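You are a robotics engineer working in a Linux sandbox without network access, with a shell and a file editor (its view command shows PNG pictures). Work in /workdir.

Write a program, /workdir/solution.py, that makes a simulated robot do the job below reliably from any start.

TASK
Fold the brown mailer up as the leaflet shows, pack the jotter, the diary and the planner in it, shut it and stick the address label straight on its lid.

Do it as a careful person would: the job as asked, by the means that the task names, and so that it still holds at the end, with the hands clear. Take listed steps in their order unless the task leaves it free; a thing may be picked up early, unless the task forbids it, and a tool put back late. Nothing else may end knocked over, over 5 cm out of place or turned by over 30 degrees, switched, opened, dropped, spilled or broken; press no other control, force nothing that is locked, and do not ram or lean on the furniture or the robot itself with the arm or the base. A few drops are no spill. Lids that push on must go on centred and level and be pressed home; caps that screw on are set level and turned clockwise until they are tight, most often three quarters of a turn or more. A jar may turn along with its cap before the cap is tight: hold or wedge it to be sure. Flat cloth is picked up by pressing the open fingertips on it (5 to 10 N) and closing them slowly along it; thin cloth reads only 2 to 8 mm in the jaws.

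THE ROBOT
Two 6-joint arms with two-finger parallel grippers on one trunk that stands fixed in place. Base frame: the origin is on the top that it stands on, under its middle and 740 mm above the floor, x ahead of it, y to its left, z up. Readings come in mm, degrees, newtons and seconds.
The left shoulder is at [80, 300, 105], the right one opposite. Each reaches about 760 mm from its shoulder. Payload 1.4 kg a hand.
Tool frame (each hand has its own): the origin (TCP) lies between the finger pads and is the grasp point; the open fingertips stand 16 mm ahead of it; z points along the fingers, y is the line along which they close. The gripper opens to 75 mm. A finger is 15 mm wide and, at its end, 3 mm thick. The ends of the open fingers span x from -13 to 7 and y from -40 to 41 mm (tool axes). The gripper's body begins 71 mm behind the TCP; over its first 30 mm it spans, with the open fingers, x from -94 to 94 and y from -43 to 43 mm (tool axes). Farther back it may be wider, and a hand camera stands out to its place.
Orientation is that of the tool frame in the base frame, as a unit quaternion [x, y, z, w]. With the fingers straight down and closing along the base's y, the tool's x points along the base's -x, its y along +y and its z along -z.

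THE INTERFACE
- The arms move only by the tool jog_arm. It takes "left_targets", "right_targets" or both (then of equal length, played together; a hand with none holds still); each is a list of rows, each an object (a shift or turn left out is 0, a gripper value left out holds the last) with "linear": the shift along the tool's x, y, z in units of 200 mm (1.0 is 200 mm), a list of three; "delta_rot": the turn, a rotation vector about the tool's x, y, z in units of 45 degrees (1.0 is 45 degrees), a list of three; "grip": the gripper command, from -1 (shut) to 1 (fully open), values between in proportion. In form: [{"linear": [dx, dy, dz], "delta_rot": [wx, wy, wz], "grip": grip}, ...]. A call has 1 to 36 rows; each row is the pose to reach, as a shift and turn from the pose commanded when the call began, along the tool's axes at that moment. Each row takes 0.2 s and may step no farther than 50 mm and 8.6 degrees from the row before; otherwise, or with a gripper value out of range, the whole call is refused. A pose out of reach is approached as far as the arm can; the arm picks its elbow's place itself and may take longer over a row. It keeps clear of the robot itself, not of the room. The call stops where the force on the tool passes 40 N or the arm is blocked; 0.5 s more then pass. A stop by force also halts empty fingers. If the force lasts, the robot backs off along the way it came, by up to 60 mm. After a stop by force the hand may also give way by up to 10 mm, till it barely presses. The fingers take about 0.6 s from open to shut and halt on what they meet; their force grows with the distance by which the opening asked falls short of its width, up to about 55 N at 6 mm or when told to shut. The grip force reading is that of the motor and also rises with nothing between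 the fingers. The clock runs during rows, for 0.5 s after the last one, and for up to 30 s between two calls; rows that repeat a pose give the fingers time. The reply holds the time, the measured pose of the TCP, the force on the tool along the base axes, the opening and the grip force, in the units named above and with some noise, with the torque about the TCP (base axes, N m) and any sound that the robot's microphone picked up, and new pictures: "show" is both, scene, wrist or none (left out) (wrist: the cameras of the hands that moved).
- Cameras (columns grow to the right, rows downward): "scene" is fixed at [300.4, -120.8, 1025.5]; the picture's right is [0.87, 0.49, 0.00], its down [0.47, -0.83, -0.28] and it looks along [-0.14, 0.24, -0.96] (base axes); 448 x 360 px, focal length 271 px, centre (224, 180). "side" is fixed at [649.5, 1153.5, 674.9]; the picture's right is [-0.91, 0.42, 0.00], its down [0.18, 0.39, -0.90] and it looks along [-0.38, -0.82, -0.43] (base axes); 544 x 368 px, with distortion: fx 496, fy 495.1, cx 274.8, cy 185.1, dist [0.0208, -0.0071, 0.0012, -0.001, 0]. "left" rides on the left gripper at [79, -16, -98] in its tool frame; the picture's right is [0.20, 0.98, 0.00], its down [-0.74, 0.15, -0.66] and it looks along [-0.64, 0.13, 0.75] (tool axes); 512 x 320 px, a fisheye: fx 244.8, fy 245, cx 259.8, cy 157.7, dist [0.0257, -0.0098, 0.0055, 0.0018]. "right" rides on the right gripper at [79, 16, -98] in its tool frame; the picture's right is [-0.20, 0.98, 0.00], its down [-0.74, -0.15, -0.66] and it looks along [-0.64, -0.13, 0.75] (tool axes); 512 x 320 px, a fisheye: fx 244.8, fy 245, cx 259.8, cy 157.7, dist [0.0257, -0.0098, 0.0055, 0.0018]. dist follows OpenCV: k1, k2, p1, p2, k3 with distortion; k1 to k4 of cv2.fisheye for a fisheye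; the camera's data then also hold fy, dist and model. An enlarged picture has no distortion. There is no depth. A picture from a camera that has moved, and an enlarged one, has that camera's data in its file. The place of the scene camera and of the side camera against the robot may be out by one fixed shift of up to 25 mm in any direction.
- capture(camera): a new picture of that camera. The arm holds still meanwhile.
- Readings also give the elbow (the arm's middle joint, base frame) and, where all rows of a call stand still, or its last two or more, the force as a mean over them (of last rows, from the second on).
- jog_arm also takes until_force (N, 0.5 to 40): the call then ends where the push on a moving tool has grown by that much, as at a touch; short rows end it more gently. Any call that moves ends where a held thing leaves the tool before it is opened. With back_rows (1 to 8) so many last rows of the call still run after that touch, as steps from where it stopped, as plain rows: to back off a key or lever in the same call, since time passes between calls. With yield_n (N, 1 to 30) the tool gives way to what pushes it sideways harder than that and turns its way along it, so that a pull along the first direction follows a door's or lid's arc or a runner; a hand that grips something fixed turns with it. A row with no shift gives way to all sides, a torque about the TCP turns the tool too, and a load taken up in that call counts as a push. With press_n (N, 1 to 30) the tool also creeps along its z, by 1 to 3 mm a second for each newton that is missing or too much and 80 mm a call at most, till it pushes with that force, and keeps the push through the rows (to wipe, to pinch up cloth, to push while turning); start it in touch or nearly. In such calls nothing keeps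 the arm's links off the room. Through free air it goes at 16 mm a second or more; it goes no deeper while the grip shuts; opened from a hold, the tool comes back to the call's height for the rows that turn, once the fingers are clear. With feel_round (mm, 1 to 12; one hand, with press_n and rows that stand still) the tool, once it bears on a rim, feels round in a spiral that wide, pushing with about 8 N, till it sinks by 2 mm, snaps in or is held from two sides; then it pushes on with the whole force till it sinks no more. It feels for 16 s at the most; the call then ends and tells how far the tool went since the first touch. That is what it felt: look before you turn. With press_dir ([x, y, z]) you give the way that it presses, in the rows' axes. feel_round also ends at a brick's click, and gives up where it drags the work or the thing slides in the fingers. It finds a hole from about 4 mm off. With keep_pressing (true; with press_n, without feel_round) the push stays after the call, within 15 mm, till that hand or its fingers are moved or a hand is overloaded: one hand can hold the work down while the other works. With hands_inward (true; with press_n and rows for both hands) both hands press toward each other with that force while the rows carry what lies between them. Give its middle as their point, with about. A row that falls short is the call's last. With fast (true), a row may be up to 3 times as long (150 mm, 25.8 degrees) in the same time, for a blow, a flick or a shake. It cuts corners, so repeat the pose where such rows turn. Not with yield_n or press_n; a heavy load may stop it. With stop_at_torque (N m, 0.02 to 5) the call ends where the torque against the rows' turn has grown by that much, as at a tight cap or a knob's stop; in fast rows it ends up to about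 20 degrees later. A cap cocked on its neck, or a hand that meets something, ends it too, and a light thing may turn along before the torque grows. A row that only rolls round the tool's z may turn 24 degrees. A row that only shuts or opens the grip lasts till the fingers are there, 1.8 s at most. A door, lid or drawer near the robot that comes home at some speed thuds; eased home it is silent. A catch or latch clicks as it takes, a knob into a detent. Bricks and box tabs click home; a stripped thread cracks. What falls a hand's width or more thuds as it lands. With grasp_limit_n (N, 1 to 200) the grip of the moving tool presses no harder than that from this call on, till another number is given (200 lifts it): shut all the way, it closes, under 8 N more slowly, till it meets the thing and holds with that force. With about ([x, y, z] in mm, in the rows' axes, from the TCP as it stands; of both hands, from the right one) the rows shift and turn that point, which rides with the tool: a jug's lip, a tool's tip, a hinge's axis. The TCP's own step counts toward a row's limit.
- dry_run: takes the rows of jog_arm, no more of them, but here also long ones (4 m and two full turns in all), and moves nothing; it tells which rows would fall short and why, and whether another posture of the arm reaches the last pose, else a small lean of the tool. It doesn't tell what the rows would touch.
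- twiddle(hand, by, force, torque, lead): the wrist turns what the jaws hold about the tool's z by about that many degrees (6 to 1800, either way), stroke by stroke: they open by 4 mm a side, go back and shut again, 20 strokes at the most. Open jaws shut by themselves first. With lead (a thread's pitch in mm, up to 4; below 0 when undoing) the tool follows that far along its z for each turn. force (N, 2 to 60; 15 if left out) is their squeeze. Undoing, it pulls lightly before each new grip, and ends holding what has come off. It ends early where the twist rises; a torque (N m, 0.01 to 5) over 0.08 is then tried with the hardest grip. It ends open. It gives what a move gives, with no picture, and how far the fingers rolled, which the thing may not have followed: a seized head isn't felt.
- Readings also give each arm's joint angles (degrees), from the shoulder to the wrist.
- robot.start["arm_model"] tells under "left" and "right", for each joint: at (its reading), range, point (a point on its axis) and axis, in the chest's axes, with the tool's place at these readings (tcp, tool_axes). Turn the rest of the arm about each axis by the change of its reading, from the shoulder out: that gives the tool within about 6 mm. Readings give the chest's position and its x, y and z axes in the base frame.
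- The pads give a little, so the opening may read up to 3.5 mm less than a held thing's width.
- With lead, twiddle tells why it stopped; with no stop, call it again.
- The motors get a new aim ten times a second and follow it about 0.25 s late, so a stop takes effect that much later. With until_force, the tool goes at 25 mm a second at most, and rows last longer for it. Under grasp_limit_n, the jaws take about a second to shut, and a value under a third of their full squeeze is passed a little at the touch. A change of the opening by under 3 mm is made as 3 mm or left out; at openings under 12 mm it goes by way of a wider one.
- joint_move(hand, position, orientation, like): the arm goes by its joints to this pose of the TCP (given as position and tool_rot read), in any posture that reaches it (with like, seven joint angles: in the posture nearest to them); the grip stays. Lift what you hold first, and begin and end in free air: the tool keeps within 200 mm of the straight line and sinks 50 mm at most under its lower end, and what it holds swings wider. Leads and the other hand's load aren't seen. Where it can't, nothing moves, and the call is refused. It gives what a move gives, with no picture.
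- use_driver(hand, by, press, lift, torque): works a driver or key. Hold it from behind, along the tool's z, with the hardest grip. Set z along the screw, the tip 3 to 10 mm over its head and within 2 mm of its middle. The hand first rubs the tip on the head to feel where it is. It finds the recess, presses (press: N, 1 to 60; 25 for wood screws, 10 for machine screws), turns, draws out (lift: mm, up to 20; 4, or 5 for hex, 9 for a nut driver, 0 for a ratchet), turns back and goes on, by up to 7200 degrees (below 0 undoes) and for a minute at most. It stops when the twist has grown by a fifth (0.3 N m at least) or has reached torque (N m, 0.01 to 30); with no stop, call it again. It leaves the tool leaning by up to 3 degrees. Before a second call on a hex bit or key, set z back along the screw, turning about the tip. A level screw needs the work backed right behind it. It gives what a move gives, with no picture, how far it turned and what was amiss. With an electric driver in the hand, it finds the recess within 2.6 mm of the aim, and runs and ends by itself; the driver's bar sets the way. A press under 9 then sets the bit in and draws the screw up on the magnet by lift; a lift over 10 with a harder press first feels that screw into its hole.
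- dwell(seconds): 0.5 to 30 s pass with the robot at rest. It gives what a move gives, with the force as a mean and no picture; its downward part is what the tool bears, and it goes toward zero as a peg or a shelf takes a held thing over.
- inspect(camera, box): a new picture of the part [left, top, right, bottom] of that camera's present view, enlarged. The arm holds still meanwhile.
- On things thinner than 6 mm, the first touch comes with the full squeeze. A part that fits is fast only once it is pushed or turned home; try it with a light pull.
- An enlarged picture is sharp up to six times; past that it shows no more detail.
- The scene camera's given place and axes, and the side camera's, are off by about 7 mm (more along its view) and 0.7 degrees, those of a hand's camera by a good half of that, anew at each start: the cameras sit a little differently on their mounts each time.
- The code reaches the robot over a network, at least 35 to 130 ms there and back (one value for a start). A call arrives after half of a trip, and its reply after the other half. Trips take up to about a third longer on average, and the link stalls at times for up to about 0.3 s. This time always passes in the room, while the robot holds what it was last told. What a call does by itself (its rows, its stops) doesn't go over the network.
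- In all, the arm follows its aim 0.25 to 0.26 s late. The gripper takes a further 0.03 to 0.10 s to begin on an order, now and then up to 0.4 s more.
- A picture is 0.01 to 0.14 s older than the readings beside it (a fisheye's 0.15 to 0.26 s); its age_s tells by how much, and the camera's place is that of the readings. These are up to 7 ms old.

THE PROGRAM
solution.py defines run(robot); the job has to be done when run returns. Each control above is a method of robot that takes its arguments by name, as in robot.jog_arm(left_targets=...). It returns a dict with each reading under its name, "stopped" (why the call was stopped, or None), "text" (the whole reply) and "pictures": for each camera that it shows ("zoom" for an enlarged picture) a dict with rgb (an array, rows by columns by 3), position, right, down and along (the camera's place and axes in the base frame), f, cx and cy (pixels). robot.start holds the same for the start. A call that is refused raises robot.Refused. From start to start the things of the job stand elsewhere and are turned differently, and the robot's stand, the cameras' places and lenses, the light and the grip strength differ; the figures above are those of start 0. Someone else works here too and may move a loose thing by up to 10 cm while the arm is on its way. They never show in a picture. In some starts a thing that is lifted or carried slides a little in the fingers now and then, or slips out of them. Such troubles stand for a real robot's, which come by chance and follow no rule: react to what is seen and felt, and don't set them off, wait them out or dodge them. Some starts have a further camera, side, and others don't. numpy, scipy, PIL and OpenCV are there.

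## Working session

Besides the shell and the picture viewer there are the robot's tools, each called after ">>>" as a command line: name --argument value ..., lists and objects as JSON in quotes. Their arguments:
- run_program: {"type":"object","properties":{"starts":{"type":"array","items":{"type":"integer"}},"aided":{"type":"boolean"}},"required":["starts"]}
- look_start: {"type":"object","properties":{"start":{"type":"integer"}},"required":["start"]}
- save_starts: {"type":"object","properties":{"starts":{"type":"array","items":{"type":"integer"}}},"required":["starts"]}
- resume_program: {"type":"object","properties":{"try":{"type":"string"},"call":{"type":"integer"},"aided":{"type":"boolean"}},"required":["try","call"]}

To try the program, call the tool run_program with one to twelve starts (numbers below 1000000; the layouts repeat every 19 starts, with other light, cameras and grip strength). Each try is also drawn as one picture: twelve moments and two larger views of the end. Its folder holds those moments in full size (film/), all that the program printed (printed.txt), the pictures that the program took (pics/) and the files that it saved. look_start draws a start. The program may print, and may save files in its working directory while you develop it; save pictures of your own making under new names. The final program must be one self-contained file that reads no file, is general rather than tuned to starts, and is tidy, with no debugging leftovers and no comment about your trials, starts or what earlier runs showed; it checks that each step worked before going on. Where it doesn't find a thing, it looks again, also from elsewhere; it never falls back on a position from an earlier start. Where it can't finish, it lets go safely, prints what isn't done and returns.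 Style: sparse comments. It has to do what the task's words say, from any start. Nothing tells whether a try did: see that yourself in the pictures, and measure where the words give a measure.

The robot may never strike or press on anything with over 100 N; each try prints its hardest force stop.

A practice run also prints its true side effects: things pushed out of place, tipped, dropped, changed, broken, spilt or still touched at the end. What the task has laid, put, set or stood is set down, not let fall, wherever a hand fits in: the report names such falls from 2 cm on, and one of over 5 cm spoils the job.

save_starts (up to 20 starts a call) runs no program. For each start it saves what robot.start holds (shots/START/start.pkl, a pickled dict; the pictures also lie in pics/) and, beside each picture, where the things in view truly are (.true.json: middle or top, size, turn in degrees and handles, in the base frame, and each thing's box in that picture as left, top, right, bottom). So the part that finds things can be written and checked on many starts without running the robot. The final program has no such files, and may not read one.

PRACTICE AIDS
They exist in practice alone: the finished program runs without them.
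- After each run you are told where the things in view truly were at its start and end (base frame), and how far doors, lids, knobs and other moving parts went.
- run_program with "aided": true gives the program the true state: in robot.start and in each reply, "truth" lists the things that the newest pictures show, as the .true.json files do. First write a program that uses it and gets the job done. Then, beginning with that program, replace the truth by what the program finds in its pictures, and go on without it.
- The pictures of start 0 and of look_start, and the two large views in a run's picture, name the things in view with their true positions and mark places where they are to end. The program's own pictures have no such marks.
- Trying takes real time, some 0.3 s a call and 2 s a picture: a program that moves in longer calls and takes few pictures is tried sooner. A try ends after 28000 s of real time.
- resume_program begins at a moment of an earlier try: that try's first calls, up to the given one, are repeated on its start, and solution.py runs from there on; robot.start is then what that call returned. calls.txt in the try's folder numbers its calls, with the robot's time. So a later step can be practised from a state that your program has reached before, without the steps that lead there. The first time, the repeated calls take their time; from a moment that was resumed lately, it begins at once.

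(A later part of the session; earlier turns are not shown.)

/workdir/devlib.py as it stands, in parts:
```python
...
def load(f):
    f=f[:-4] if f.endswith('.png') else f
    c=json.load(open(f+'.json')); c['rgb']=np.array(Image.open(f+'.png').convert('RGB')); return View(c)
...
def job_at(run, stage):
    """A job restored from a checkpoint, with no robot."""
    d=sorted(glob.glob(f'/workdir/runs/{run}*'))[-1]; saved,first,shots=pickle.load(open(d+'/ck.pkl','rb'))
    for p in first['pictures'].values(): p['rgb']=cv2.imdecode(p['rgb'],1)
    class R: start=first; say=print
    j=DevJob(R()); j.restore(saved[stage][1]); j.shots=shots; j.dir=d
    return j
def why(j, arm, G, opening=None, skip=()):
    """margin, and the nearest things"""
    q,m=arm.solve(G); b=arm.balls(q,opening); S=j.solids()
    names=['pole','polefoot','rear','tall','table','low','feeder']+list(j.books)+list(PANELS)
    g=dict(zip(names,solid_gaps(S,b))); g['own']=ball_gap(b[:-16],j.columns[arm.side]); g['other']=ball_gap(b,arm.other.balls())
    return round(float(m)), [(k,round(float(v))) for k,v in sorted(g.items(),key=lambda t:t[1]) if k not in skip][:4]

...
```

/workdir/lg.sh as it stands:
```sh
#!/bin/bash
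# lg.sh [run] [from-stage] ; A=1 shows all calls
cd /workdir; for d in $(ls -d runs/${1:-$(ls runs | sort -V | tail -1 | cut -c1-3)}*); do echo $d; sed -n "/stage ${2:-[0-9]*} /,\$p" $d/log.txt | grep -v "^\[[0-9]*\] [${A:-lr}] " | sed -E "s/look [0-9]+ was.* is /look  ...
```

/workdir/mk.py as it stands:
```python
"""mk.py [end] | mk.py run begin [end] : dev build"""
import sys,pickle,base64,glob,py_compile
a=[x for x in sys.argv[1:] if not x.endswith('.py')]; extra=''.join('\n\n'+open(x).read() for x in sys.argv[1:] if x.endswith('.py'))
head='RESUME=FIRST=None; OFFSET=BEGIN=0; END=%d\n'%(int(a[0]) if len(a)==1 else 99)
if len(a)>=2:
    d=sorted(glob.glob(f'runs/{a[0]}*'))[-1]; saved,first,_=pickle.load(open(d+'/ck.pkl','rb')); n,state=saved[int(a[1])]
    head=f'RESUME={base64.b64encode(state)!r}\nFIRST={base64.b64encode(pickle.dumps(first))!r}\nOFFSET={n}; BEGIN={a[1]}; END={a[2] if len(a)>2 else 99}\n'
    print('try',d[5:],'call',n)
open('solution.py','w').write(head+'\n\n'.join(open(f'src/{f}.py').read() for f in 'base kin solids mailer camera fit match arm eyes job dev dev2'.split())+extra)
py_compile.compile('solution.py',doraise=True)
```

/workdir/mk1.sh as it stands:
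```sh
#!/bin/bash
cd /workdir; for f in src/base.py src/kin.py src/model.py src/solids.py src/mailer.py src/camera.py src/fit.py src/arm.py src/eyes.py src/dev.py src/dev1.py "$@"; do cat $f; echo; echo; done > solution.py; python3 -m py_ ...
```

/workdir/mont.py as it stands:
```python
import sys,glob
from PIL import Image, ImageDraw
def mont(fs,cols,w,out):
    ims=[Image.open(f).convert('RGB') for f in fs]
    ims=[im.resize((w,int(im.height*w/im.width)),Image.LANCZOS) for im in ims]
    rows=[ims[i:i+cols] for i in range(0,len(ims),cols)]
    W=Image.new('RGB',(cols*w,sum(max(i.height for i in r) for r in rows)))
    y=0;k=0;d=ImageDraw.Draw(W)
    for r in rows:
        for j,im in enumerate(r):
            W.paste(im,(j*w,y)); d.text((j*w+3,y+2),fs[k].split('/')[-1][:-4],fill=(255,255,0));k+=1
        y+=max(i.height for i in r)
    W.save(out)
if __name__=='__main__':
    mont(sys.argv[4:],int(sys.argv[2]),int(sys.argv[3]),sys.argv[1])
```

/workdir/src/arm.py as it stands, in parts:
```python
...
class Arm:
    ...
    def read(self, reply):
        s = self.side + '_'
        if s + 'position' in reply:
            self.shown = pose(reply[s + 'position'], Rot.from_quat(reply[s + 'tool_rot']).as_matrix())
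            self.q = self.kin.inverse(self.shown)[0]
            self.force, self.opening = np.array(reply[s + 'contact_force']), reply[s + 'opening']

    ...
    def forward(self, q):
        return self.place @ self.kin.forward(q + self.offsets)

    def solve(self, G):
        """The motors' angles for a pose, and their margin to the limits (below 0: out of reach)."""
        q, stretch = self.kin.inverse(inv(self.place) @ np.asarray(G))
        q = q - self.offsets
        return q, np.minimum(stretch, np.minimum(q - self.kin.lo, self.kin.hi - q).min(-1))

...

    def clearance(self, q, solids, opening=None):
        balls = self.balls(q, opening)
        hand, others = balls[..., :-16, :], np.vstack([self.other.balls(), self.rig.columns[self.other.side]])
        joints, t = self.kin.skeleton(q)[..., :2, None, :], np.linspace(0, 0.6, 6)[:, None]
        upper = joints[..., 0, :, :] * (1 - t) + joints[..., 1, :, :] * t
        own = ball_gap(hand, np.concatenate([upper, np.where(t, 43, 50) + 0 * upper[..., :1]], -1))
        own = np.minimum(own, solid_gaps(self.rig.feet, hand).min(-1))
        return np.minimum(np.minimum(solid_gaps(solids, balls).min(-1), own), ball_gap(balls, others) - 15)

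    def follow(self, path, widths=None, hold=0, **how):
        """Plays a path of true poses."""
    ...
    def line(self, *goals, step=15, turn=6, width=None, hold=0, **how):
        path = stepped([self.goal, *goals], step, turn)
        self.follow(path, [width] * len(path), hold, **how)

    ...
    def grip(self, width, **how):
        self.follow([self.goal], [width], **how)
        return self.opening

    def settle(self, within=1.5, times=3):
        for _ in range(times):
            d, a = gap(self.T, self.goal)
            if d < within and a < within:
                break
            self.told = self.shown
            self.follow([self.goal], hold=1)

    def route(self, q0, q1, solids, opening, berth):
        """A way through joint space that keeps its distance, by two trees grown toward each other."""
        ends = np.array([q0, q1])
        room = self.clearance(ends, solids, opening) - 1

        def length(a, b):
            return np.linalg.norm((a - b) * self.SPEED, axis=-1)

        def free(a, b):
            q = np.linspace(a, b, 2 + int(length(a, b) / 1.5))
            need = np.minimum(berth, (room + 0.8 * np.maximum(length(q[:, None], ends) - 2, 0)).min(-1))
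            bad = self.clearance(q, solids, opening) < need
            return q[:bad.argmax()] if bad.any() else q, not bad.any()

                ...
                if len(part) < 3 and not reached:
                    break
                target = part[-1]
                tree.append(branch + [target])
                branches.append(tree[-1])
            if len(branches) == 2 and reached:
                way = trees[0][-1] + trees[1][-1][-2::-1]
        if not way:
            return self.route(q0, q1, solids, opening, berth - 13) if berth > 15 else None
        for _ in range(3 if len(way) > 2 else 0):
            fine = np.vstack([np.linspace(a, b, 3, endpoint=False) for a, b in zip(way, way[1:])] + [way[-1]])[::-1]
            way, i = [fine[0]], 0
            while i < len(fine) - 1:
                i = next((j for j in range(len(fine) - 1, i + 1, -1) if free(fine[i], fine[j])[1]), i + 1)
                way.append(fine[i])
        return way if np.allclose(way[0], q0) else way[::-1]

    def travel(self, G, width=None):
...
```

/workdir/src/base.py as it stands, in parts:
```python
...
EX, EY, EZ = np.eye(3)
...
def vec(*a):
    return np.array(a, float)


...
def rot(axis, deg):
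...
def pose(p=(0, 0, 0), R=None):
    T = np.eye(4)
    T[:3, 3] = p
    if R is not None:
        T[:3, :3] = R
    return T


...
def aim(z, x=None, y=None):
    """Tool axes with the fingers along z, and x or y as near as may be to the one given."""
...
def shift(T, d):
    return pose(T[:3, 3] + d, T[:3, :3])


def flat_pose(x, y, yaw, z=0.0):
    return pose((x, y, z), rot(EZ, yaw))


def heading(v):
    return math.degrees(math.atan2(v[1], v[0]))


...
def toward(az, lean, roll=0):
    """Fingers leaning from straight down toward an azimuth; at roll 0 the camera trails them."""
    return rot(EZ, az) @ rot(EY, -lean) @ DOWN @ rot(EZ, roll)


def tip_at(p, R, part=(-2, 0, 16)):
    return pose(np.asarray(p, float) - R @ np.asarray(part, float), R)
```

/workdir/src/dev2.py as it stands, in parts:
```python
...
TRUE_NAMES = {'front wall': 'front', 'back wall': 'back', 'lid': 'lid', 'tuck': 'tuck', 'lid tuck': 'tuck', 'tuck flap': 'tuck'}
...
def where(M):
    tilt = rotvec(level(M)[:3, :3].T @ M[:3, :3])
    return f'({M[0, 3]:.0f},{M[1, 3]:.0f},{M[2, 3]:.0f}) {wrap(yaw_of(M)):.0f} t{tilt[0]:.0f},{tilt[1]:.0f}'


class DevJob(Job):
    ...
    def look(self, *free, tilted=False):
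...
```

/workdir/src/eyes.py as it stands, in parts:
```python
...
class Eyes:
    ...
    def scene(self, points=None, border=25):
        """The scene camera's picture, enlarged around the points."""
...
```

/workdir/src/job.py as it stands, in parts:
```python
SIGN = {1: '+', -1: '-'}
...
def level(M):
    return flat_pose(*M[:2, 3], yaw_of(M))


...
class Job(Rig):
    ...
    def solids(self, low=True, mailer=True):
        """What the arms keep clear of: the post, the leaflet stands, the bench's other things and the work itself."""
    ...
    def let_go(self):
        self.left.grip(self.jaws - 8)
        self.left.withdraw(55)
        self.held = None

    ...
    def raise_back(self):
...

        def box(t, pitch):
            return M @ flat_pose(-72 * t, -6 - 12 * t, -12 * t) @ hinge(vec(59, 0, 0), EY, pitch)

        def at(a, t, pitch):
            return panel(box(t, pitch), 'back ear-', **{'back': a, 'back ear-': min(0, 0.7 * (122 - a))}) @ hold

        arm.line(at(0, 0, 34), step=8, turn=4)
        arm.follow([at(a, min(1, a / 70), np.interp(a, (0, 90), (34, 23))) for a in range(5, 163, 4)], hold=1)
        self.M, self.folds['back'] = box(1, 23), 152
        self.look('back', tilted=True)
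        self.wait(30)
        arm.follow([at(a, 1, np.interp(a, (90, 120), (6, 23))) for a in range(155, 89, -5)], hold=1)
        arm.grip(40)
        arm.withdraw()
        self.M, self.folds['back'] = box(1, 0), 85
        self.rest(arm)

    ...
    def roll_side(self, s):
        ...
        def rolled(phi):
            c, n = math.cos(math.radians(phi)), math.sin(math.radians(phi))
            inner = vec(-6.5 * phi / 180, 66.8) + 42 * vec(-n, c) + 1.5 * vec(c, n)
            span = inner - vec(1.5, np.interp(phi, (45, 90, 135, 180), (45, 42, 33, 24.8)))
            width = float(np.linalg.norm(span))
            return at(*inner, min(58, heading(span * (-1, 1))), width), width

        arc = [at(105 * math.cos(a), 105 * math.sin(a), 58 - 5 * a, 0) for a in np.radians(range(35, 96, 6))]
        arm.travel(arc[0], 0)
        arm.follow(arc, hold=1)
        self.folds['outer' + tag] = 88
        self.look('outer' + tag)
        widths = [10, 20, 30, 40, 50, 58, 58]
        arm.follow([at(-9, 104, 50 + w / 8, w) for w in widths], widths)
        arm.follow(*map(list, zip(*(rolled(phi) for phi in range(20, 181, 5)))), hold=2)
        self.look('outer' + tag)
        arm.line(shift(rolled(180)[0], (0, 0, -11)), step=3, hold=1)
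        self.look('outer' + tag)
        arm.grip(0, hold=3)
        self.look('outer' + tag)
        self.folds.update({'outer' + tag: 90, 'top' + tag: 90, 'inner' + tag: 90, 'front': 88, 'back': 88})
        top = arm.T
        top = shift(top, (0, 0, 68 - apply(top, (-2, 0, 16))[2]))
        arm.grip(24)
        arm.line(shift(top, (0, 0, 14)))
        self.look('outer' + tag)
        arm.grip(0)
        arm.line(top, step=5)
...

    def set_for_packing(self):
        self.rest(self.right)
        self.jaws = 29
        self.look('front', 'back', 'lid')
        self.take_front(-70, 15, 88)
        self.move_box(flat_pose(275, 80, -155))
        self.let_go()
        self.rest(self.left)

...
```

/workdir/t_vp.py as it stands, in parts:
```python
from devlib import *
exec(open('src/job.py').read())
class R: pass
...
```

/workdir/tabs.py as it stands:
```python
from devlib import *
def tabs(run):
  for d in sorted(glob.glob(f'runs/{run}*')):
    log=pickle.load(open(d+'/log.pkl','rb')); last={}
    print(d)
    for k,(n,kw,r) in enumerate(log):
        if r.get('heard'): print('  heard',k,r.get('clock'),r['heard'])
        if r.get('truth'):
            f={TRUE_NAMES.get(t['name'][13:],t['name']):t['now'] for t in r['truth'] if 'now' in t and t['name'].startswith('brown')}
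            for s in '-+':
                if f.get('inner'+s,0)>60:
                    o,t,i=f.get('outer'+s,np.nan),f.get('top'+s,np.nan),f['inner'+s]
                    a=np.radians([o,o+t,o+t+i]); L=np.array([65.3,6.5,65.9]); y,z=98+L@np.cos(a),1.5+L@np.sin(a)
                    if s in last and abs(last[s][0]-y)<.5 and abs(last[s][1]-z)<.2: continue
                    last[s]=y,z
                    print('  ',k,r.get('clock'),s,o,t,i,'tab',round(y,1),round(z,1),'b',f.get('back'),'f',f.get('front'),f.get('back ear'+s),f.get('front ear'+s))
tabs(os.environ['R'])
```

```bash
cd /workdir && A=x N=32 ./lg.sh 065_start13 5 | cut -c1-130; ls runs/065_start13/pics | tr '\n' ' '
```

```text
runs/065_start13
[114] #### stage 5 raise_back
[115] l 299.5 [412, 212, 108] e [1, 1, -1] 1 F [0, 0, -2] o 2.2 
[116] # look (353,147,72) 1 t-20,-6 o+=5 f=84 fe-=-17
[117] r 300.6 [501, -270, 190] e [1, 0, 0] 0 F [2, 1, 1] o 55.4 
[118] r 311.6 [246, -43, 162] e [8, -25, 43] 65 F [-1, 0, 1] o 55.4 
[119] r 315.0 [237, -19, 118] e [0, -1, 0] 0 F [0, 0, 3] o 55.4 
[120] r 316.6 [252, 16, 106] e [0, -2, -2] 0 F [0, -2, 1] o 55.4 
[121] r 317.8 [252, 17, 108] e [0, -1, 0] 0 F [0, -2, 1] o 1.9 
[122] l 319.0 [412, 211, 109] e [1, 0, 0] 0 F [-3, 0, 0] o 51.5 
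[123] l 320.4 [410, 240, 155] e [-1, 0, 0] 0 F [-4, -1, -2] o 51.5 
[124] l 328.1 [222, 720, 228] e [2, 0, -2] 0 F [-2, -5, -4] o 51.5 
[125] l 329.1 [220, 720, 231] e [0, 0, 1] 0 F [0, -2, -1] o 51.5 
[126] r 332.2 [277, -3, 89] e [0, -2, -2] 1 F [-2, -1, 1] o 1.9 
[127] r 340.0 [247, -4, 73] e [-2, 1, 11] 24 F [0, 0, 3] o 2.2 
[128] r 341.6 [256, -1, 77] e [7, 4, 15] 9 F [3, -1, 8] o 2.2 
[129] # look (288,128,33) -8 t0,33 f=88 b=145 o-=5 fe-=-6 be-=-19 l=-9
[131] r 376.0 [200, 0, 57] e [0, -1, 0] 1 F [3, 2, -1] o 1.9 
[132] r 377.1 [199, 0, 57] e [-1, -1, -1] 0 F [2, 1, -2] o 40.0 
[133] r 378.5 [193, -43, 77] e [1, 1, 0] 0 F [1, 3, 1] o 40.0 
[134] r 386.1 [500, -269, 191] e [0, 1, 1] 1 F [-3, 1, -2] o 40.0 
[134] #### stage 6 hold_for[-1]
[135] # look (283,122,1) -10 t0,0 f=88 fe-=-12
[136] l 387.3 [220, 720, 231] e [0, 0, 1] 0 F [0, 2, 0] o 59.5 
[137] l 394.8 [363, 208, 97] e [0, 0, 0] 0 F [5, 0, 1] o 59.5 
[138] l 396.6 [357, 189, 49] e [1, 1, 3] 0 F [1, 0, 1] o 59.5 
[139] l 397.8 [357, 188, 49] e [1, 0, 3] 0 F [0, 0, 0] o 2.2 
[140] l 399.7 [331, 227, 48] e [0, -1, 2] 0 F [3, 0, 5] o 2.2 
[141] l 400.7 [330, 227, 48] e [0, -1, 2] 0 F [0, -1, 10] o 2.2 
[142] l 401.7 [330, 227, 48] e [0, -1, 1] 0 F [2, -1, 15] o 2.2 
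[143] l 402.8 [330, 227, 47] e [0, -1, 1] 1 F [1, -1, 18] o 2.2 
[144] l 403.6 [330, 228, 47] e [0, 0, 2] 1 F [0, -2, 23] o 2.2 
[144] #### stage 7 fold_ear[-1, 'back']
000_left.json 000_left.png 000_right.json 000_right.png 000_scene.json 000_scene.png 000_side.json 000_side.png 002_scene.json 002_scene.png 003_zoom.json 003_zoom.png 006_left.json 006_left.png 008_left.json 008_left.png 011_left.json 011_left.png 013_left.json 013_left.png 016_left.json 016_left.png 018_left.json 018_left.png 022_left.json 022_left.png 025_left.json 025_left.png 029_right.json 029_right.png 032_right.json 032_right.png 034_right.json 034_right.png 037_right.json 037_right.png 041_right.json 041_right.png 044_right.json 044_right.png 046_right.json 046_right.png 049_right.json 049_right.png 054_scene.json 054_scene.png 055_zoom.json 055_zoom.png 056_zoom.json 056_zoom.png 057_zoom.json 057_zoom.png 059_right.json 059_right.png 072_right.json 072_right.png 085_right.json 085_right.png 098_zoom.json 098_zoom.png 104_zoom.json 104_zoom.png 109_zoom.json 109_zoom.png 115_zoom.json 115_zoom.png 129_zoom.json 129_zoom.png 141_zoom.json 141_zoom.png 156_zoom.json 156_zoom.png 163_zoom.json 163_zoom.png 174_zoom.json 174_zoom.png 180_zoom.json 180_zoom.png 185_zoom.json 185_zoom.png 186_zoom.json 186_zoom.png 190_zoom.json 190_zoom.png 195_zoom.json 195_zoom.png 197_zoom.json 197_zoom.png 203_zoom.json 203_zoom.png 205_zoom.json 205_zoom.png 210_zoom.json 210_zoom.png 212_zoom.json 212_zoom.png 217_zoom.json 217_zoom.png 222_zoom.json 222_zoom.png 228_zoom.json 228_zoom.png 231_zoom.json 231_zoom.png 237_zoom.json 237_zoom.png 238_zoom.json 238_zoom.png 253_zoom.json 253_zoom.png 259_zoom.json 259_zoom.png 264_zoom.json 264_zoom.png 265_zoom.json 265_zoom.png 269_zoom.json 269_zoom.png 274_zoom.json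 274_zoom.png 276_zoom.json 276_zoom.png 282_zoom.json 282_zoom.png 284_zoom.json 284_zoom.png 287_zoom.json 287_zoom.png 290_zoom.json 290_zoom.png 292_zoom.json 292_zoom.png 302_zoom.json 302_zoom.png 305_zoom.json 305_zoom.png 309_zoom.json 309_zoom.png 316_zoom.json 316_zoom.png 319_zoom.json 319_zoom.png 
```

```bash
cd /workdir && python3 mont.py v/a.png 2 640 runs/065_start13/pics/141_zoom.png runs/065_start13/pics/156_zoom.png runs/065_start13/pics/163_zoom.png runs/065_start13/pics/212_zoom.png; cat > /tmp/a.py <<'E'
from devlib import *
log=pickle.load(open('runs/065_start13/log.pkl','rb'))
for k in (127,128,129): print({a:b for a,b in log[k][2].items() if a.startswith('right') or a=='stopped'})
E
python3 - < /tmp/a.py
```

```text
{'stopped': None, 'right_position': [248.6, -0.6, 74.8], 'right_tool_rot': [-0.069, 0.809, 0.584, -0.009], 'right_contact_force': [-0.4, 0.5, 2.7], 'right_torque': [0.16, -0.35, 0.0], 'right_opening': 2.2, 'right_grip_force': 60.1, 'right_joint angles': [30.8, 9.4, 0.0, 142.7, -23.7, 30.9, 51.7], 'right_elbow': [113.9, -268.0, 365.0], "right joints allow a turn about the tool's z of": [60.0, -180.0]}
{'stopped': None, 'right_position': [257.4, 2.8, 77.8], 'right_tool_rot': [-0.001, 0.82, 0.558, -0.124], 'right_contact_force': [2.7, -1.4, 7.8], 'right_torque': [0.09, -0.78, -0.13], 'right_opening': 2.2, 'right_grip_force': 59.8, 'right_joint angles': [29.7, 15.1, 0.0, 132.8, -6.3, 26.3, 54.1], 'right_elbow': [136.9, -256.0, 360.0], "right joints allow a turn about the tool's z of": [60.0, -180.0]}
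{'stopped': None}
```

View /workdir/v/a.png

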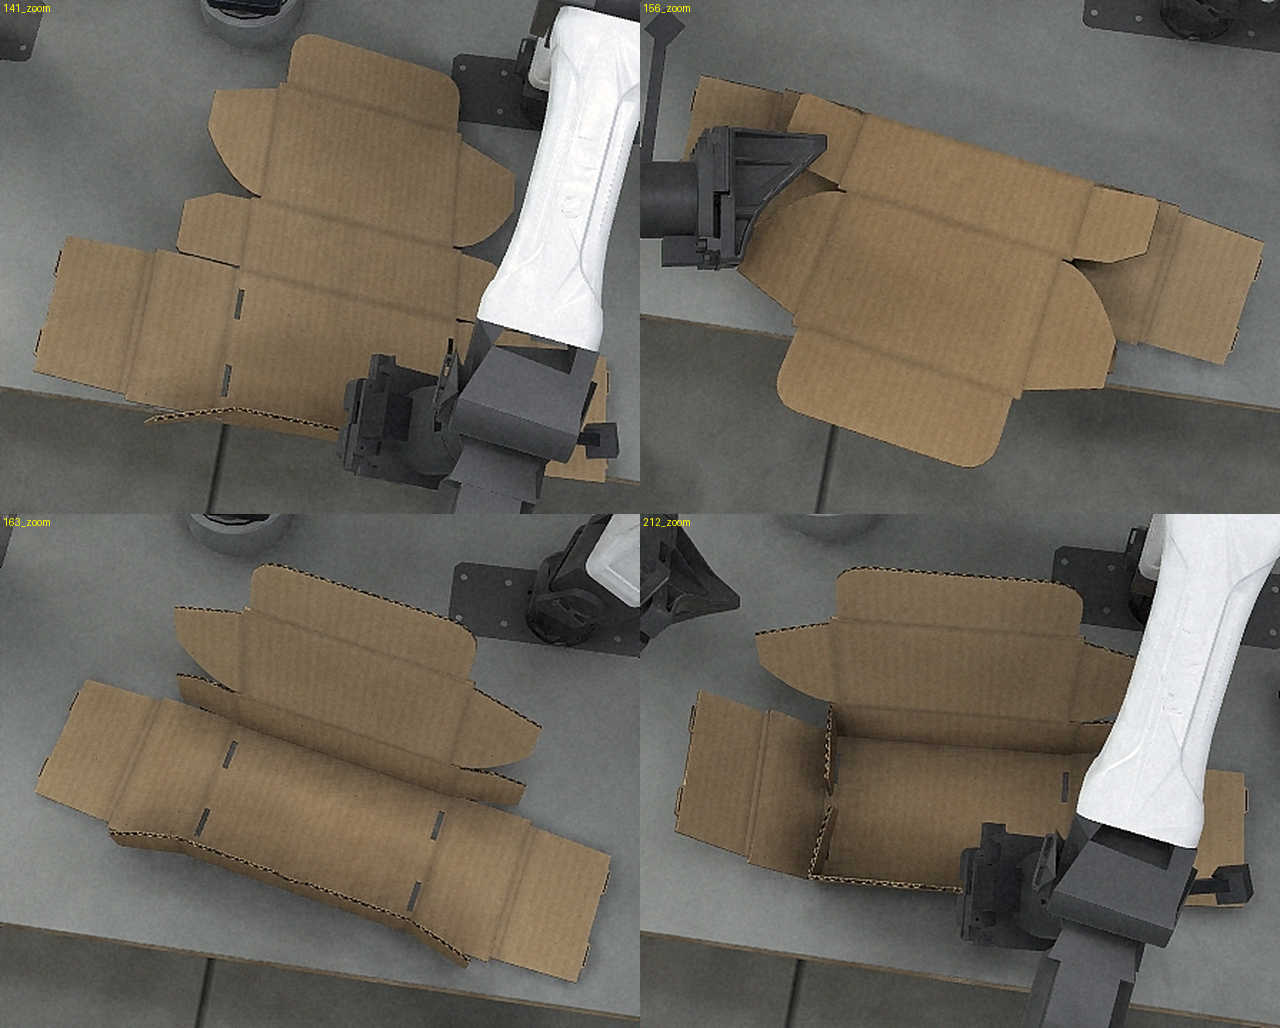

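```bash
cd /workdir && cat > /tmp/a.py <<'E'
from devlib import *
for run,st in (('065_start8',9),('065_start15',5)):
    d=sorted(glob.glob(f'runs/{run}*'))[-1]
    j=job_at(run,st); log=pickle.load(open(d+'/log.pkl','rb'))
    for n,kw,r in log:
        for a in j.arms: a.read(r)
    sh=j.shots[-1]; j.M,j.folds=sh['M'],sh['folds']
    arm=j.right
    if st==9:
        M=flat_pose(275,145,5); s=-1
        G=M @ tip_at((0, s * (98 + 170), 60), rot(EX, -s * 58) @ aim(-EZ, x=s * EX))
    else:
        j.M=flat_pose(352,138,0)@flat_pose(-72,-18,-12); j.folds['back']=85
        G=pose((500, -270, 190), toward(4, 35))
    print(run,where(j.M),arm.q,arm.solve(G),why(j,arm,arm.T),why(j,arm,G,0))
    S=j.solids()
    print(arm.clearance(np.array([arm.q,arm.solve(G)[0]]),S,arm.opening))
    q=np.linspace(arm.q,arm.solve(G)[0],12); print(arm.clearance(q,S,arm.opening))
    print([why(j,arm,arm.forward(x))[1][0] for x in q])
    for b in (25,12,0): 
        t=time.time(); w=arm.route(arm.q,arm.solve(G)[0],S,arm.opening,b); print(b,w is not None and len(w),time.time()-t)
E
python3 - < /tmp/a.py; tail -5 runs/065_start8/log.txt | cut -c1-200;  tail -12 runs/065_start15/log.txt | cut -c1-200
```

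```text
065_start8 (276,150,31) 6 t-9,-6 [ 31.5   0.2 116.6  34.3  52.6 -49.9] (array([  4.5,  13.3, 121.5,  46.7,  33.6,   0.7]), np.float64(31.597595742816395)) (51, [('tall', 14), ('inner-', 18), ('top-', 31), ('outer-', 36)]) (32, [('tall', 1), ('low', 27), ('inner-', 38), ('jotter', 46)])
[14.1  0.8]
[14.1  7.4 -1.3 -8.3 -4.5  0.9  6.5  5.7  4.7  3.5  2.2  0.8]
[('tall', 14), ('inner-', 7), ('inner-', -1), ('inner-', -8), ('inner-', -4), ('inner-', 1), ('tall', 7), ('tall', 6), ('tall', 5), ('tall', 4), ('tall', 2), ('tall', 1)]
25 False 2.2620677947998047
12 False 1.2172214984893799
0 3 0.10503005981445312
065_start15 (280,120,0) -12 t0,0 [ 45.5 -35.1 163.5 -12.9  58.3  -8.3] (array([ 3.3, 15.8, 76. , 52.5, 89.7, -0.8]), np.float64(34.183866730271916)) (11, [('low', -14), ('table', 21), ('back ear-', 31), ('tall', 34)]) (34, [('tall', 1), ('low', 102), ('table', 137), ('jotter', 192)])
[-13.6   0.5]
[-13.6   9.4  31.   33.1  28.3  23.   17.4  11.3   5.1   3.7   2.5   0.5]
[('low', -14), ('low', 9), ('low', 31), ('tall', 33), ('tall', 28), ('tall', 23), ('tall', 17), ('tall', 11), ('tall', 5), ('tall', 4), ('tall', 3), ('tall', 1)]
25 False 3.258841037750244
12 False 1.5728707313537598
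0 2 0.00944375991821289
    ~~~~~~~~~~^^^^^^^^^^^^^^^^^^^^
  File "solution.py", line 753, in travel
    raise Trouble(f'no free way for the {self.side} arm')
<run_path>.Trouble: no free way for the right arm

    step(*args)
    ~~~~^^^^^^^
  File "solution.py", line 1239, in raise_back
    self.rest(arm)
    ~~~~~~~~~^^^^^
  File "solution.py", line 932, in rest
    arm.travel(G)
    ~~~~~~~~~~^^^
  File "solution.py", line 753, in travel
    raise Trouble(f'no free way for the {self.side} arm')
<run_path>.Trouble: no free way for the right arm
```

```bash
cd /workdir && ls shots/8/pics shots/15/pics | head -30; python3 mont.py v/a.png 2 640 shots/8/pics/000_scene.png shots/15/pics/000_scene.png runs/065_start8/pics/002_scene.png start0/pics/000_side.png; python3 - <<'E'
import json,glob
for i in (8,15,13):
    for f in glob.glob(f'/workdir/shots/{i}/pics/*scene.true.json'):
        print(i,[(t['name'],t.get('centre'),t.get('size')) for t in json.load(open(f))['things'] if not t['name'].startswith('brown')])
E
```

```text
shots/15/pics:
000_left.json
000_left.png
000_left.true.json
000_right.json
000_right.png
000_right.true.json
000_scene.json
000_scene.png
000_scene.true.json
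000_side.json
000_side.png
000_side.true.json

shots/8/pics:
000_left.json
000_left.png
000_left.true.json
000_right.json
000_right.png
000_right.true.json
000_scene.json
000_scene.png
000_scene.true.json
000_side.json
000_side.png
000_side.true.json
8 [('jotter', [260.0, -97.0, 8.0], [54.0, 85.0, 16.0]), ('diary', [144.0, -147.0, 8.0], [54.0, 85.0, 16.0]), ('planner', [15.0, -160.0, 8.0], [54.0, 85.0, 16.0]), ('address label', [156.0, 511.0, 75.0], [58.0, 80.0, 0.0]), ('spare roller', [208.0, -300.0, 17.0], [32.0, 32.0, 34.0]), ('nylon spacer', [148.0, -450.0, 122.0], [20.0, 20.0, 12.0]), ('worn roller', [148.0, -450.0, 99.0], [32.0, 32.0, 34.0]), ('nylon spacer', [148.0, -450.0, 76.0], [20.0, 20.0, 12.0])]
15 [('jotter', [272.0, -33.0, 8.0], [54.0, 85.0, 16.0]), ('diary', [130.0, -33.0, 8.0], [54.0, 85.0, 16.0]), ('planner', [22.0, 116.0, 8.0], [54.0, 85.0, 16.0]), ('address label', [121.0, 635.0, 75.0], [58.0, 80.0, 0.0]), ('spare roller', [208.0, -200.0, 17.0], [32.0, 32.0, 34.0]), ('rubber roller', [148.0, -350.0, 145.0], [32.0, 32.0, 34.0]), ('worn roller', [148.0, -350.0, 99.0], [32.0, 32.0, 34.0])]
13 [('jotter', [309.0, -163.0, 8.0], [54.0, 85.0, 16.0]), ('diary', [193.0, -162.0, 8.0], [54.0, 85.0, 16.0]), ('planner', [48.0, -132.0, 8.0], [54.0, 85.0, 16.0]), ('address label', [215.0, 479.0, 75.0], [58.0, 80.0, 0.0]), ('spare roller', [258.0, -350.0, 17.0], [32.0, 32.0, 34.0]), ('worn roller', [198.0, -500.0, 99.0], [32.0, 32.0, 34.0]), ('nylon spacer', [198.0, -500.0, 76.0], [20.0, 20.0, 12.0]), ('rubber roller', [198.0, -500.0, 53.0], [32.0, 32.0, 34.0])]
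```

View /workdir/v/a.png

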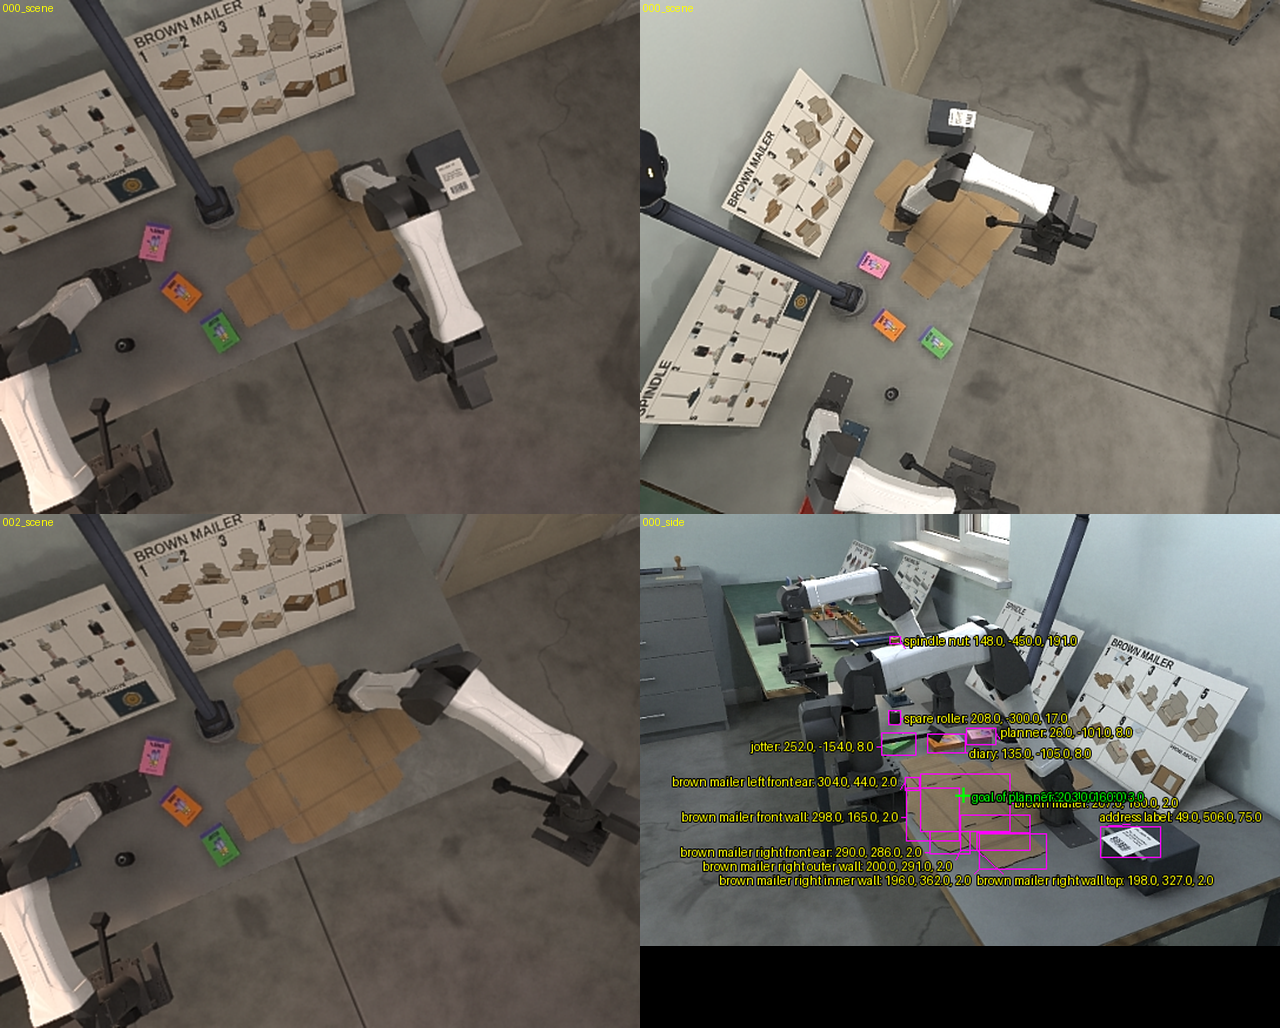

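```bash
cd /workdir && python3 - <<'E'
import re
s=open('src/arm.py').read()
s=s.replace('''    def clearance(self, q, solids, opening=None):
        balls = self.balls(q, opening)
''','''    def clearance(self, q, solids, opening=None, slim=0):
        """The least distance from all else; the upper arm, whose place is well known, may count as slimmer."""
        balls = self.balls(q, opening)
        balls[..., -16:-10, 3] -= slim
''')
s=s.replace("room = self.clearance(ends, solids, opening) - 1","room = self.clearance(ends, solids, opening, 0.8 * berth) - 1")
s=s.replace("bad = self.clearance(q, solids, opening) < need","bad = self.clearance(q, solids, opening, 0.8 * berth) < need")
s=s.replace("return self.route(q0, q1, solids, opening, berth - 13) if berth > 15 else None","return self.route(q0, q1, solids, opening, berth - 11) if berth > 11 else None")
open('src/arm.py','w').write(s)
s=open('src/job.py').read()
s=s.replace('''for a in range(5, 163, 4)], hold=1)
        self.M, self.folds['back'] = box(1, 23), 152
''','''for a in range(5, 163, 4)], hold=1)
        arm.settle(3)
        self.M, self.folds['back'] = box(1, 23), 152
''')
a=s.index("        self.look('outer' + tag)\n        arm.line(shift(rolled(180)[0], (0, 0, -11))")
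b=s.index("    def set_for_packing")
s=s[:a]+'''        self.look('outer' + tag)
        self.folds.update({'outer' + tag: 90, 'top' + tag: 90, 'inner' + tag: 90, 'front': 88, 'back': 88})
        arm.grip(24)
        arm.line(shift(arm.goal, (0, 0, 65)))
        self.look('outer' + tag)
        self.let_go()
        self.look('back', 'lid')

'''+s[b:]
open('src/job.py','w').write(s)
E
python3 - < /tmp/a.py | grep -E "^(25|12|0) "; python3 mk.py 065_start13 5 18
```

```text
25 4 1.3121323585510254
12 3 0.08235335350036621
0 3 0.042603254318237305
25 3 0.6166918277740479
12 3 0.2198948860168457
0 2 0.009980440139770508
try 065_start13 call 114
```

>>> resume_program --try "065_start13" --call 114 --aided true

```text
start 13: the program ran to its end; ended at 580 s after 97 calls; force stops 1, the hardest at 60 N; side effects: order left inner is still touched; picture: runs/068_start13/film.png
truly, at the start (base frame, mm): brown mailer middle [225.0, 146.0, 2.0], turned 63.0 degrees; jotter middle [309.0, -163.0, 8.0], turned 114.0 degrees; brown mailer inside top [222.0, 148.0, 3.0], turned 63.0 degrees; diary middle [193.0, -162.0, 8.0], turned 112.0 degrees; planner middle [48.0, -132.0, 8.0], turned 107.0 degrees; address label middle [215.0, 479.0, 75.0], turned 105.0 degrees; brown mailer right inner wall middle [316.0, 327.0, 2.0], turned to 0.0 degrees (shut 90.0, open 0.0); brown mailer right front ear middle [360.0, 214.0, 2.0], turned to -0.0 degrees (shut 90.0, open 0.0); brown mailer right wall top middle [300.0, 295.0, 2.0], turned to 0.0 degrees (shut 90.0, open 0.0); brown mailer right outer wall middle [284.0, 263.0, 2.0], turned to -0.0 degrees (shut 90.0, open 0.0); spare roller middle [258.0, -350.0, 17.0], turned 90.0 degrees; brown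 mailer right back ear middle [199.0, 295.0, 2.0], turned to 0.0 degrees (shut 90.0, open 0.0); brown mailer front wall middle [307.0, 105.0, 2.0], turned to 0.0 degrees (shut 90.0, open 0.0); worn roller middle [198.0, -500.0, 99.0], turned 90.0 degrees; nylon spacer middle [198.0, -500.0, 76.0], turned 90.0 degrees; rubber roller middle [198.0, -500.0, 53.0], turned 90.0 degrees
truly, at the end (base frame, mm): brown mailer middle [263.0, 151.0, 2.0], turned 55.0 degrees; jotter middle [347.0, -247.0, 8.0], turned 180.0 degrees; brown mailer inside top [260.0, 153.0, 3.0], turned 55.0 degrees; diary middle [348.0, -348.0, 8.0], turned -1.0 degrees; planner middle [348.0, -444.0, 8.0], turned -1.0 degrees; address label middle [215.0, 479.0, 75.0], turned 105.0 degrees; brown mailer left front ear middle [238.0, 56.0, 33.0], turned to 96.7 degrees (shut 90.0, open 0.0); brown mailer left inner wall middle [208.0, 72.0, 66.0], turned to 73.1 degrees (shut 90.0, open 0.0); brown mailer left wall top middle [190.0, 45.0, 62.0], turned to 44.5 degrees (shut 90.0, open 0.0); brown mailer front wall middle [312.0, 117.0, 34.0], turned to 89.6 degrees (shut 90.0, open 0.0); brown mailer left outer wall middle [198.0, 57.0, 30.0], turned to 61.1 degrees (shut 90.0, open 0.0); brown mailer left back ear middle [185.0, 103.0, 34.0], turned to 114.0 degrees (shut 90.0, open 0.0); brown mailer left lid wing middle [141.0, 101.0, 124.0], turned to 2.4 degrees (shut 90.0, open 0.0); brown mailer back wall middle [213.0, 186.0, 34.0], turned to 85.9 degrees (shut 90.0, open 0.0); brown mailer lid middle [204.0, 192.0, 123.0], turned to -4.5 degrees (shut 90.0, open 0.0); brown mailer right front ear middle [386.0, 212.0, 33.0], turned to -12.9 degrees (shut 90.0, open 0.0)
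truly, parts that move: brown mailer right inner wall turns from 90 (shut) to 0 (open) degrees: 0 at the start, -0.1 to 1.7 on the way, 1.1 at the end; brown mailer right front ear turns from 90 (shut) to 0 (open) degrees: -0 at the start, -33.3 to -0 on the way, -12.9 at the end; brown mailer right wall top turns from 90 (shut) to 0 (open) degrees: 0 at the start, -0.1 to 2.3 on the way, 1.1 at the end; brown mailer right outer wall turns from 90 (shut) to 0 (open) degrees: -0 at the start, -0 to 5.1 on the way, 0.6 at the end; brown mailer right back ear turns from 90 (shut) to 0 (open) degrees: 0 at the start, -19 to 1.2 on the way, -14.8 at the end; brown mailer front wall turns from 90 (shut) to 0 (open) degrees: 0 at the start, 0 to 149.6 on the way, 89.6 at the end; brown mailer left front ear turns from 90 (shut) to 0 (open) degrees: -0 at the start, -33.3 to 164.5 on the way, 96.7 at the end; brown mailer back wall turns from 90 (shut) to 0 (open) degrees: -0 at the start, -1.6 to 149.9 on the way, 85.9 at the end
EXC
```

```bash
cd /workdir && A=x N=24 ./lg.sh 068 5 | tail -11| cut -c1-130; ./lg.sh 068 6 | cut -c1-110 | head -50;  R=068 python3 - < tabs.py | head -20
```

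```text
[127] r 339.8 [249, -5, 73] e [0, 0, 11] 23 F [-3, 0, 4] o 1.9 
[128] r 341.4 [257, -1, 77] e [8, 4, 15] 9 F [1, -3, 10] o 2.2 
[129] r 342.6 [254, -1, 73] e [4, 4, 11] 6 F [4, -2, 18] o 2.6 
[130] r 343.7 [250, -3, 69] e [1, 3, 7] 3 F [5, -2, 22] o 2.6 
[131] r 344.7 [251, -4, 68] e [1, 1, 6] 2 F [2, -3, 24] o 2.9 
[132] # look (291,126,37) -9 t4,30 f=104 b=150 o-=5 fe-=-7 be-=-27 l=-8
[134] r 379.1 [191, 7, 58] e [-9, 6, 0] 13 F [2, 0, 4] o 2.2 
[135] r 380.2 [187, -4, 43] e [-13, -5, -14] 17 F [-1, -1, 2] o 40.0 
[136] r 381.6 [179, -49, 68] e [-14, -5, -9] 18 F [1, 2, 1] o 40.0 
[137] r 388.4 [500, -269, 189] e [0, 1, -1] 0 F [1, 0, 0] o 40.0 
[137] #### stage 6 hold_for[-1]
runs/068_start13
[137] #### stage 6 hold_for[-1]
[138] # look (248,141,0) 3 t-0,0 f=89 b=87 fe-=-16 l=-8
[144] #### stage 7 fold_ear[-1, 'back']
[145] # look (274,144,0) 5 t0,0 f=86 b=86 fe-=-16 l=-9
[151] # look (278,148,0) 4 t-0,0 f=87 b=72 be-=167 l=-9
[155] # look (279,147,0) 4 t0,0 f=87 b=72 fe-=-16 be-=101 l=-8
[155] #### stage 8 fold_ear[-1, 'front']
[156] # look (279,147,0) 4 t0,0 f=87 b=72 fe-=-16 be-=101 l=-8
[161] # look (278,147,0) 5 t0,0 f=87 b=72 fe-=164 be-=101
[165] # look (279,146,0) 5 t-0,0 f=87 b=72 fe-=99 be-=101
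[165] #### stage 9 raise_flap[-1]
[167] # look (274,148,35) 6 t-10,-8 o+=4 f=79 b=72 fe-=99 be-=101
[173] # look (276,142,2) 5 t-1,0 f=79 b=72 o-=49 fe-=99 be+=-15
[173] #### stage 10 right_back[-1]
[175] # look (275,145,0) 5 t0,-0 f=79 b=72 o-=49 fe-=99 be+=-15
[179] # look (275,146,3) 5 t-0,2 f=82 b=93 o-=48 be-=101 l=3 w-=12
[181] # look (275,146,0) 5 t0,0 f=79 b=89 o-=48 l=-3 w-=2
[186] # look (266,154,0) -34 t-0,0 f=79 b=88 fe-=99 l=-4
[190] #### stage 11 roll_side[-1]
[191] # look (266,154,0) -34 t-0,0 f=90 b=86 fe-=99 l=-4
[196] # look (266,154,0) -34 t-0,0 f=90 b=86 o-=91 fe-=99 be-=101 t-=11 l=-4 w-=2 i-=9
[199] # look (268,157,0) -34 t0,0 f=90 b=86 fe-=91 be-=91 t-=69 l=-4 w-=2 i-=107
[202] # look (264,154,2) -34 t-1,0 f=90 b=84 o-=51 t-=50 l=-5 w-=2 i-=55
[205] # look (264,154,0) -34 t0,-0 f=90 b=84 o-=51 t-=50 l=-4 w-=2 i-=55
[205] #### stage 12 hold_for[1]
[206] # look (264,154,0) -34 t0,-0 f=90 b=84 o-=51 t-=50 l=-4 w-=2 i-=55
[211] ! 579.8 [274, 59, 80] e [-2, -6, 33] 2 F [0, 1, 4] o 60.2 {'stopped': 'stopped in row 6 (left hand): the
[211] # n take_front
    arm.line(G, step=10)
    ~~~~~~~~^^^^^^^^^^^^
  File "solution.py", line 677, in line
    self.follow(path, [width] * len(path), hold, **how)
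    ~~~~~~~~~~~^^^^^^^^^^^^^^^^^^^^^^^^^^^^^^^^^^^^^^^^
  File "solution.py", line 673, in follow
    raise Trouble(f'the {self.side} arm: {why}')
<run_path>.Trouble: the left arm: stopped in row 6 (left hand): the force on the tool passed its limit at 60 N

runs/068_start13
   84 553.6 - 90.1 69.1 107.0 tab 87.4 3.4 b None f 90.2 90.7 90.9
   86 554.8 - 89.0 75.1 91.7 tab 76.7 4.7 b None f 90.2 89.6 89.5
   97 579.8 - 61.2 43.2 74.4 tab 62.0 66.4 b 85.9 f 89.6 114.0 96.7
```

```bash
cd /workdir && A=x ./lg.sh 068 11 | head -18 | cut -c1-140; cat > /tmp/a.py <<'E'
from devlib import *
for run in ('042','068','066'):
    d=sorted(glob.glob(f'runs/{run}*'))[-1]
    log=pickle.load(open(d+'/log.pkl','rb'))
    for k,(n,kw,r) in enumerate(log):
        if r.get('truth'):
            f={TRUE_NAMES.get(t['name'][13:],t['name']):t for t in r['truth'] if t['name'].startswith('brown')}
            if 'inner-' in f and f['inner-']['now']>100:
                print(run,k,r.get('right_opening'),r.get('right_grip_force'),{a:b.get('now') for a,b in f.items() if a[-1]!='+'}); break
print(f['inner-']); print(f['top-'])
E
python3 - < /tmp/a.py
```

```text
runs/068_start13
[190] #### stage 11 roll_side[-1]
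[191] # look (266,154,0) -34 t-0,0 f=90 b=86 fe-=99 l=-4
[192] r 537.3 [135, -25, 69] e [-36, -9, 1] 22 F [0, 0, 1] o 0.0 
[193] r 539.2 [170, -19, 65] e [0, -3, -2] 0 F [2, 0, -2] o 0.0 
[194] r 540.2 [171, -16, 68] e [1, 0, 0] 0 F [1, -2, 0] o 0.0 
[195] r 543.2 [222, 62, 114] e [-1, -1, 1] 0 F [-2, -2, 0] o 0.0 
[196] # look (266,154,0) -34 t-0,0 f=90 b=86 o-=91 fe-=99 be-=101 t-=11 l=-4 w-=2 i-=9
[197] r 545.4 [217, 52, 96] e [2, 3, 9] 2 F [-1, -2, 2] o 58.2 
[198] r 553.6 [225, 71, 48] e [1, 3, 9] 1 F [0, 0, 13] o 10.6 
[199] # look (268,157,0) -34 t0,0 f=90 b=86 fe-=91 be-=91 t-=69 l=-4 w-=2 i-=107
[200] r 554.8 [226, 71, 44] e [2, 3, 5] 1 F [-1, 0, 2] o 23.7 
[201] r 556.4 [225, 68, 105] e [0, 0, 1] 0 F [-1, -3, -3] o 23.7 
[202] # look (264,154,2) -34 t-1,0 f=90 b=84 o-=51 t-=50 l=-5 w-=2 i-=55
[203] l 557.8 [358, 186, 45] e [-1, 1, 0] 1 F [-2, 0, -1] o 52.2 
[204] l 559.3 [369, 203, 96] e [-1, 1, 1] 1 F [-4, 1, -1] o 52.2 
[205] # look (264,154,0) -34 t0,-0 f=90 b=84 o-=51 t-=50 l=-4 w-=2 i-=55
[205] #### stage 12 hold_for[1]
042 22 9.6 4.9 {'brown mailer': None, 'brown mailer inside': None, 'inner-': 100.6, 'outer-': 89.7, 'front ear-': 89.5, 'top-': 79.7, 'back ear-': 89.5, 'front': 89.6, 'wing-': 1.4, 'back': 83.8}
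068 84 10.6 14.0 {'brown mailer': None, 'brown mailer inside': None, 'inner-': 107.0, 'outer-': 90.1, 'top-': 69.1, 'front ear-': 90.9, 'back ear-': 90.7, 'front': 90.2, 'wing-': 2.4}
066 8 9.0 21.3 {'brown mailer': None, 'brown mailer inside': None, 'inner-': 110.9, 'outer-': 90.0, 'front ear-': 89.6, 'top-': 69.1, 'back ear-': 89.6, 'front': 90.0, 'back': 82.9}
{'name': 'brown mailer left inner wall', 'centre': [210.0, 78.0, 37.0], 'handles': [[210.0, 78.0, 13.0]], 'moves': 'turns', 'axis': [-0.82, 0.57, 0.0], 'pivot': [210.0, 78.0, 69.0], 'now': 110.9, 'shut_open': [90.0, 0.0]}
{'name': 'brown mailer left wall top', 'centre': [208.0, 76.0, 68.0], 'moves': 'turns', 'axis': [-0.82, 0.57, 0.0], 'pivot': [206.0, 73.0, 67.0], 'now': 69.1, 'shut_open': [90.0, 0.0]}
```

```bash
cd /workdir && cat > exp/r1.py <<'E'
def roll_side(self, s):
    self.look('outer' + SIGN[s])
    arm, M, tag = self.right, level(self.M), SIGN[s]

    def at(u, z, lean, width):
        R = rot(EX, -s * lean) @ rot(EY, np.interp(lean, (15, 58), (19, 30))) @ aim(-EZ, x=EX)
        return M @ tip_at((6, s * (98 + u), z), R, (-2, -s * np.sign(R[1, 1]) * width / 2, 16))

    def rolled(phi):
        c, n = math.cos(math.radians(phi)), math.sin(math.radians(phi))
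        r = np.interp(phi, (70, 110, 180), (42, 34, 52))
        inner = vec(-6.5 * phi / 180, 66.8) + r * vec(-n, c) + 1.5 * vec(c, n)
        span = inner - vec(1.5, np.interp(phi, (45, 90, 135, 180), (45, 42, 33, 14.8)))
        width = float(np.linalg.norm(span))
        return at(*inner, min(58, heading(span * (-1, 1))), width), width

    arc = [at(105 * math.cos(a), 105 * math.sin(a), 58 - 5 * a, 0) for a in np.radians(range(35, 96, 6))]
    arm.travel(arc[0], 0)
    arm.follow(arc, hold=1)
    self.folds['outer' + tag] = 88
    widths = [10, 20, 30, 40, 50, 58, 58]
    arm.follow([at(-9, 104, 50 + w / 8, w) for w in widths], widths)
    for a, b in ((20, 90), (95, 120), (125, 150), (155, 165), (170, 180)):
        arm.follow(*map(list, zip(*(rolled(phi) for phi in range(a, b + 1, 5)))), hold=1)
        self.look('outer' + tag)
    G = arm.goal
    arm.grip(0)
    self.look('outer' + tag)
    arm.line(shift(G, (0, 0, -5)), hold=3)
    self.look('outer' + tag)
    arm.grip(24)
    arm.line(shift(G, (0, 0, 70)))
    self.look('outer' + tag)
Job.roll_side = roll_side
E
python3 mk.py 068 11 12 exp/r1.py
```

```text
try 068_start13 call 190
```

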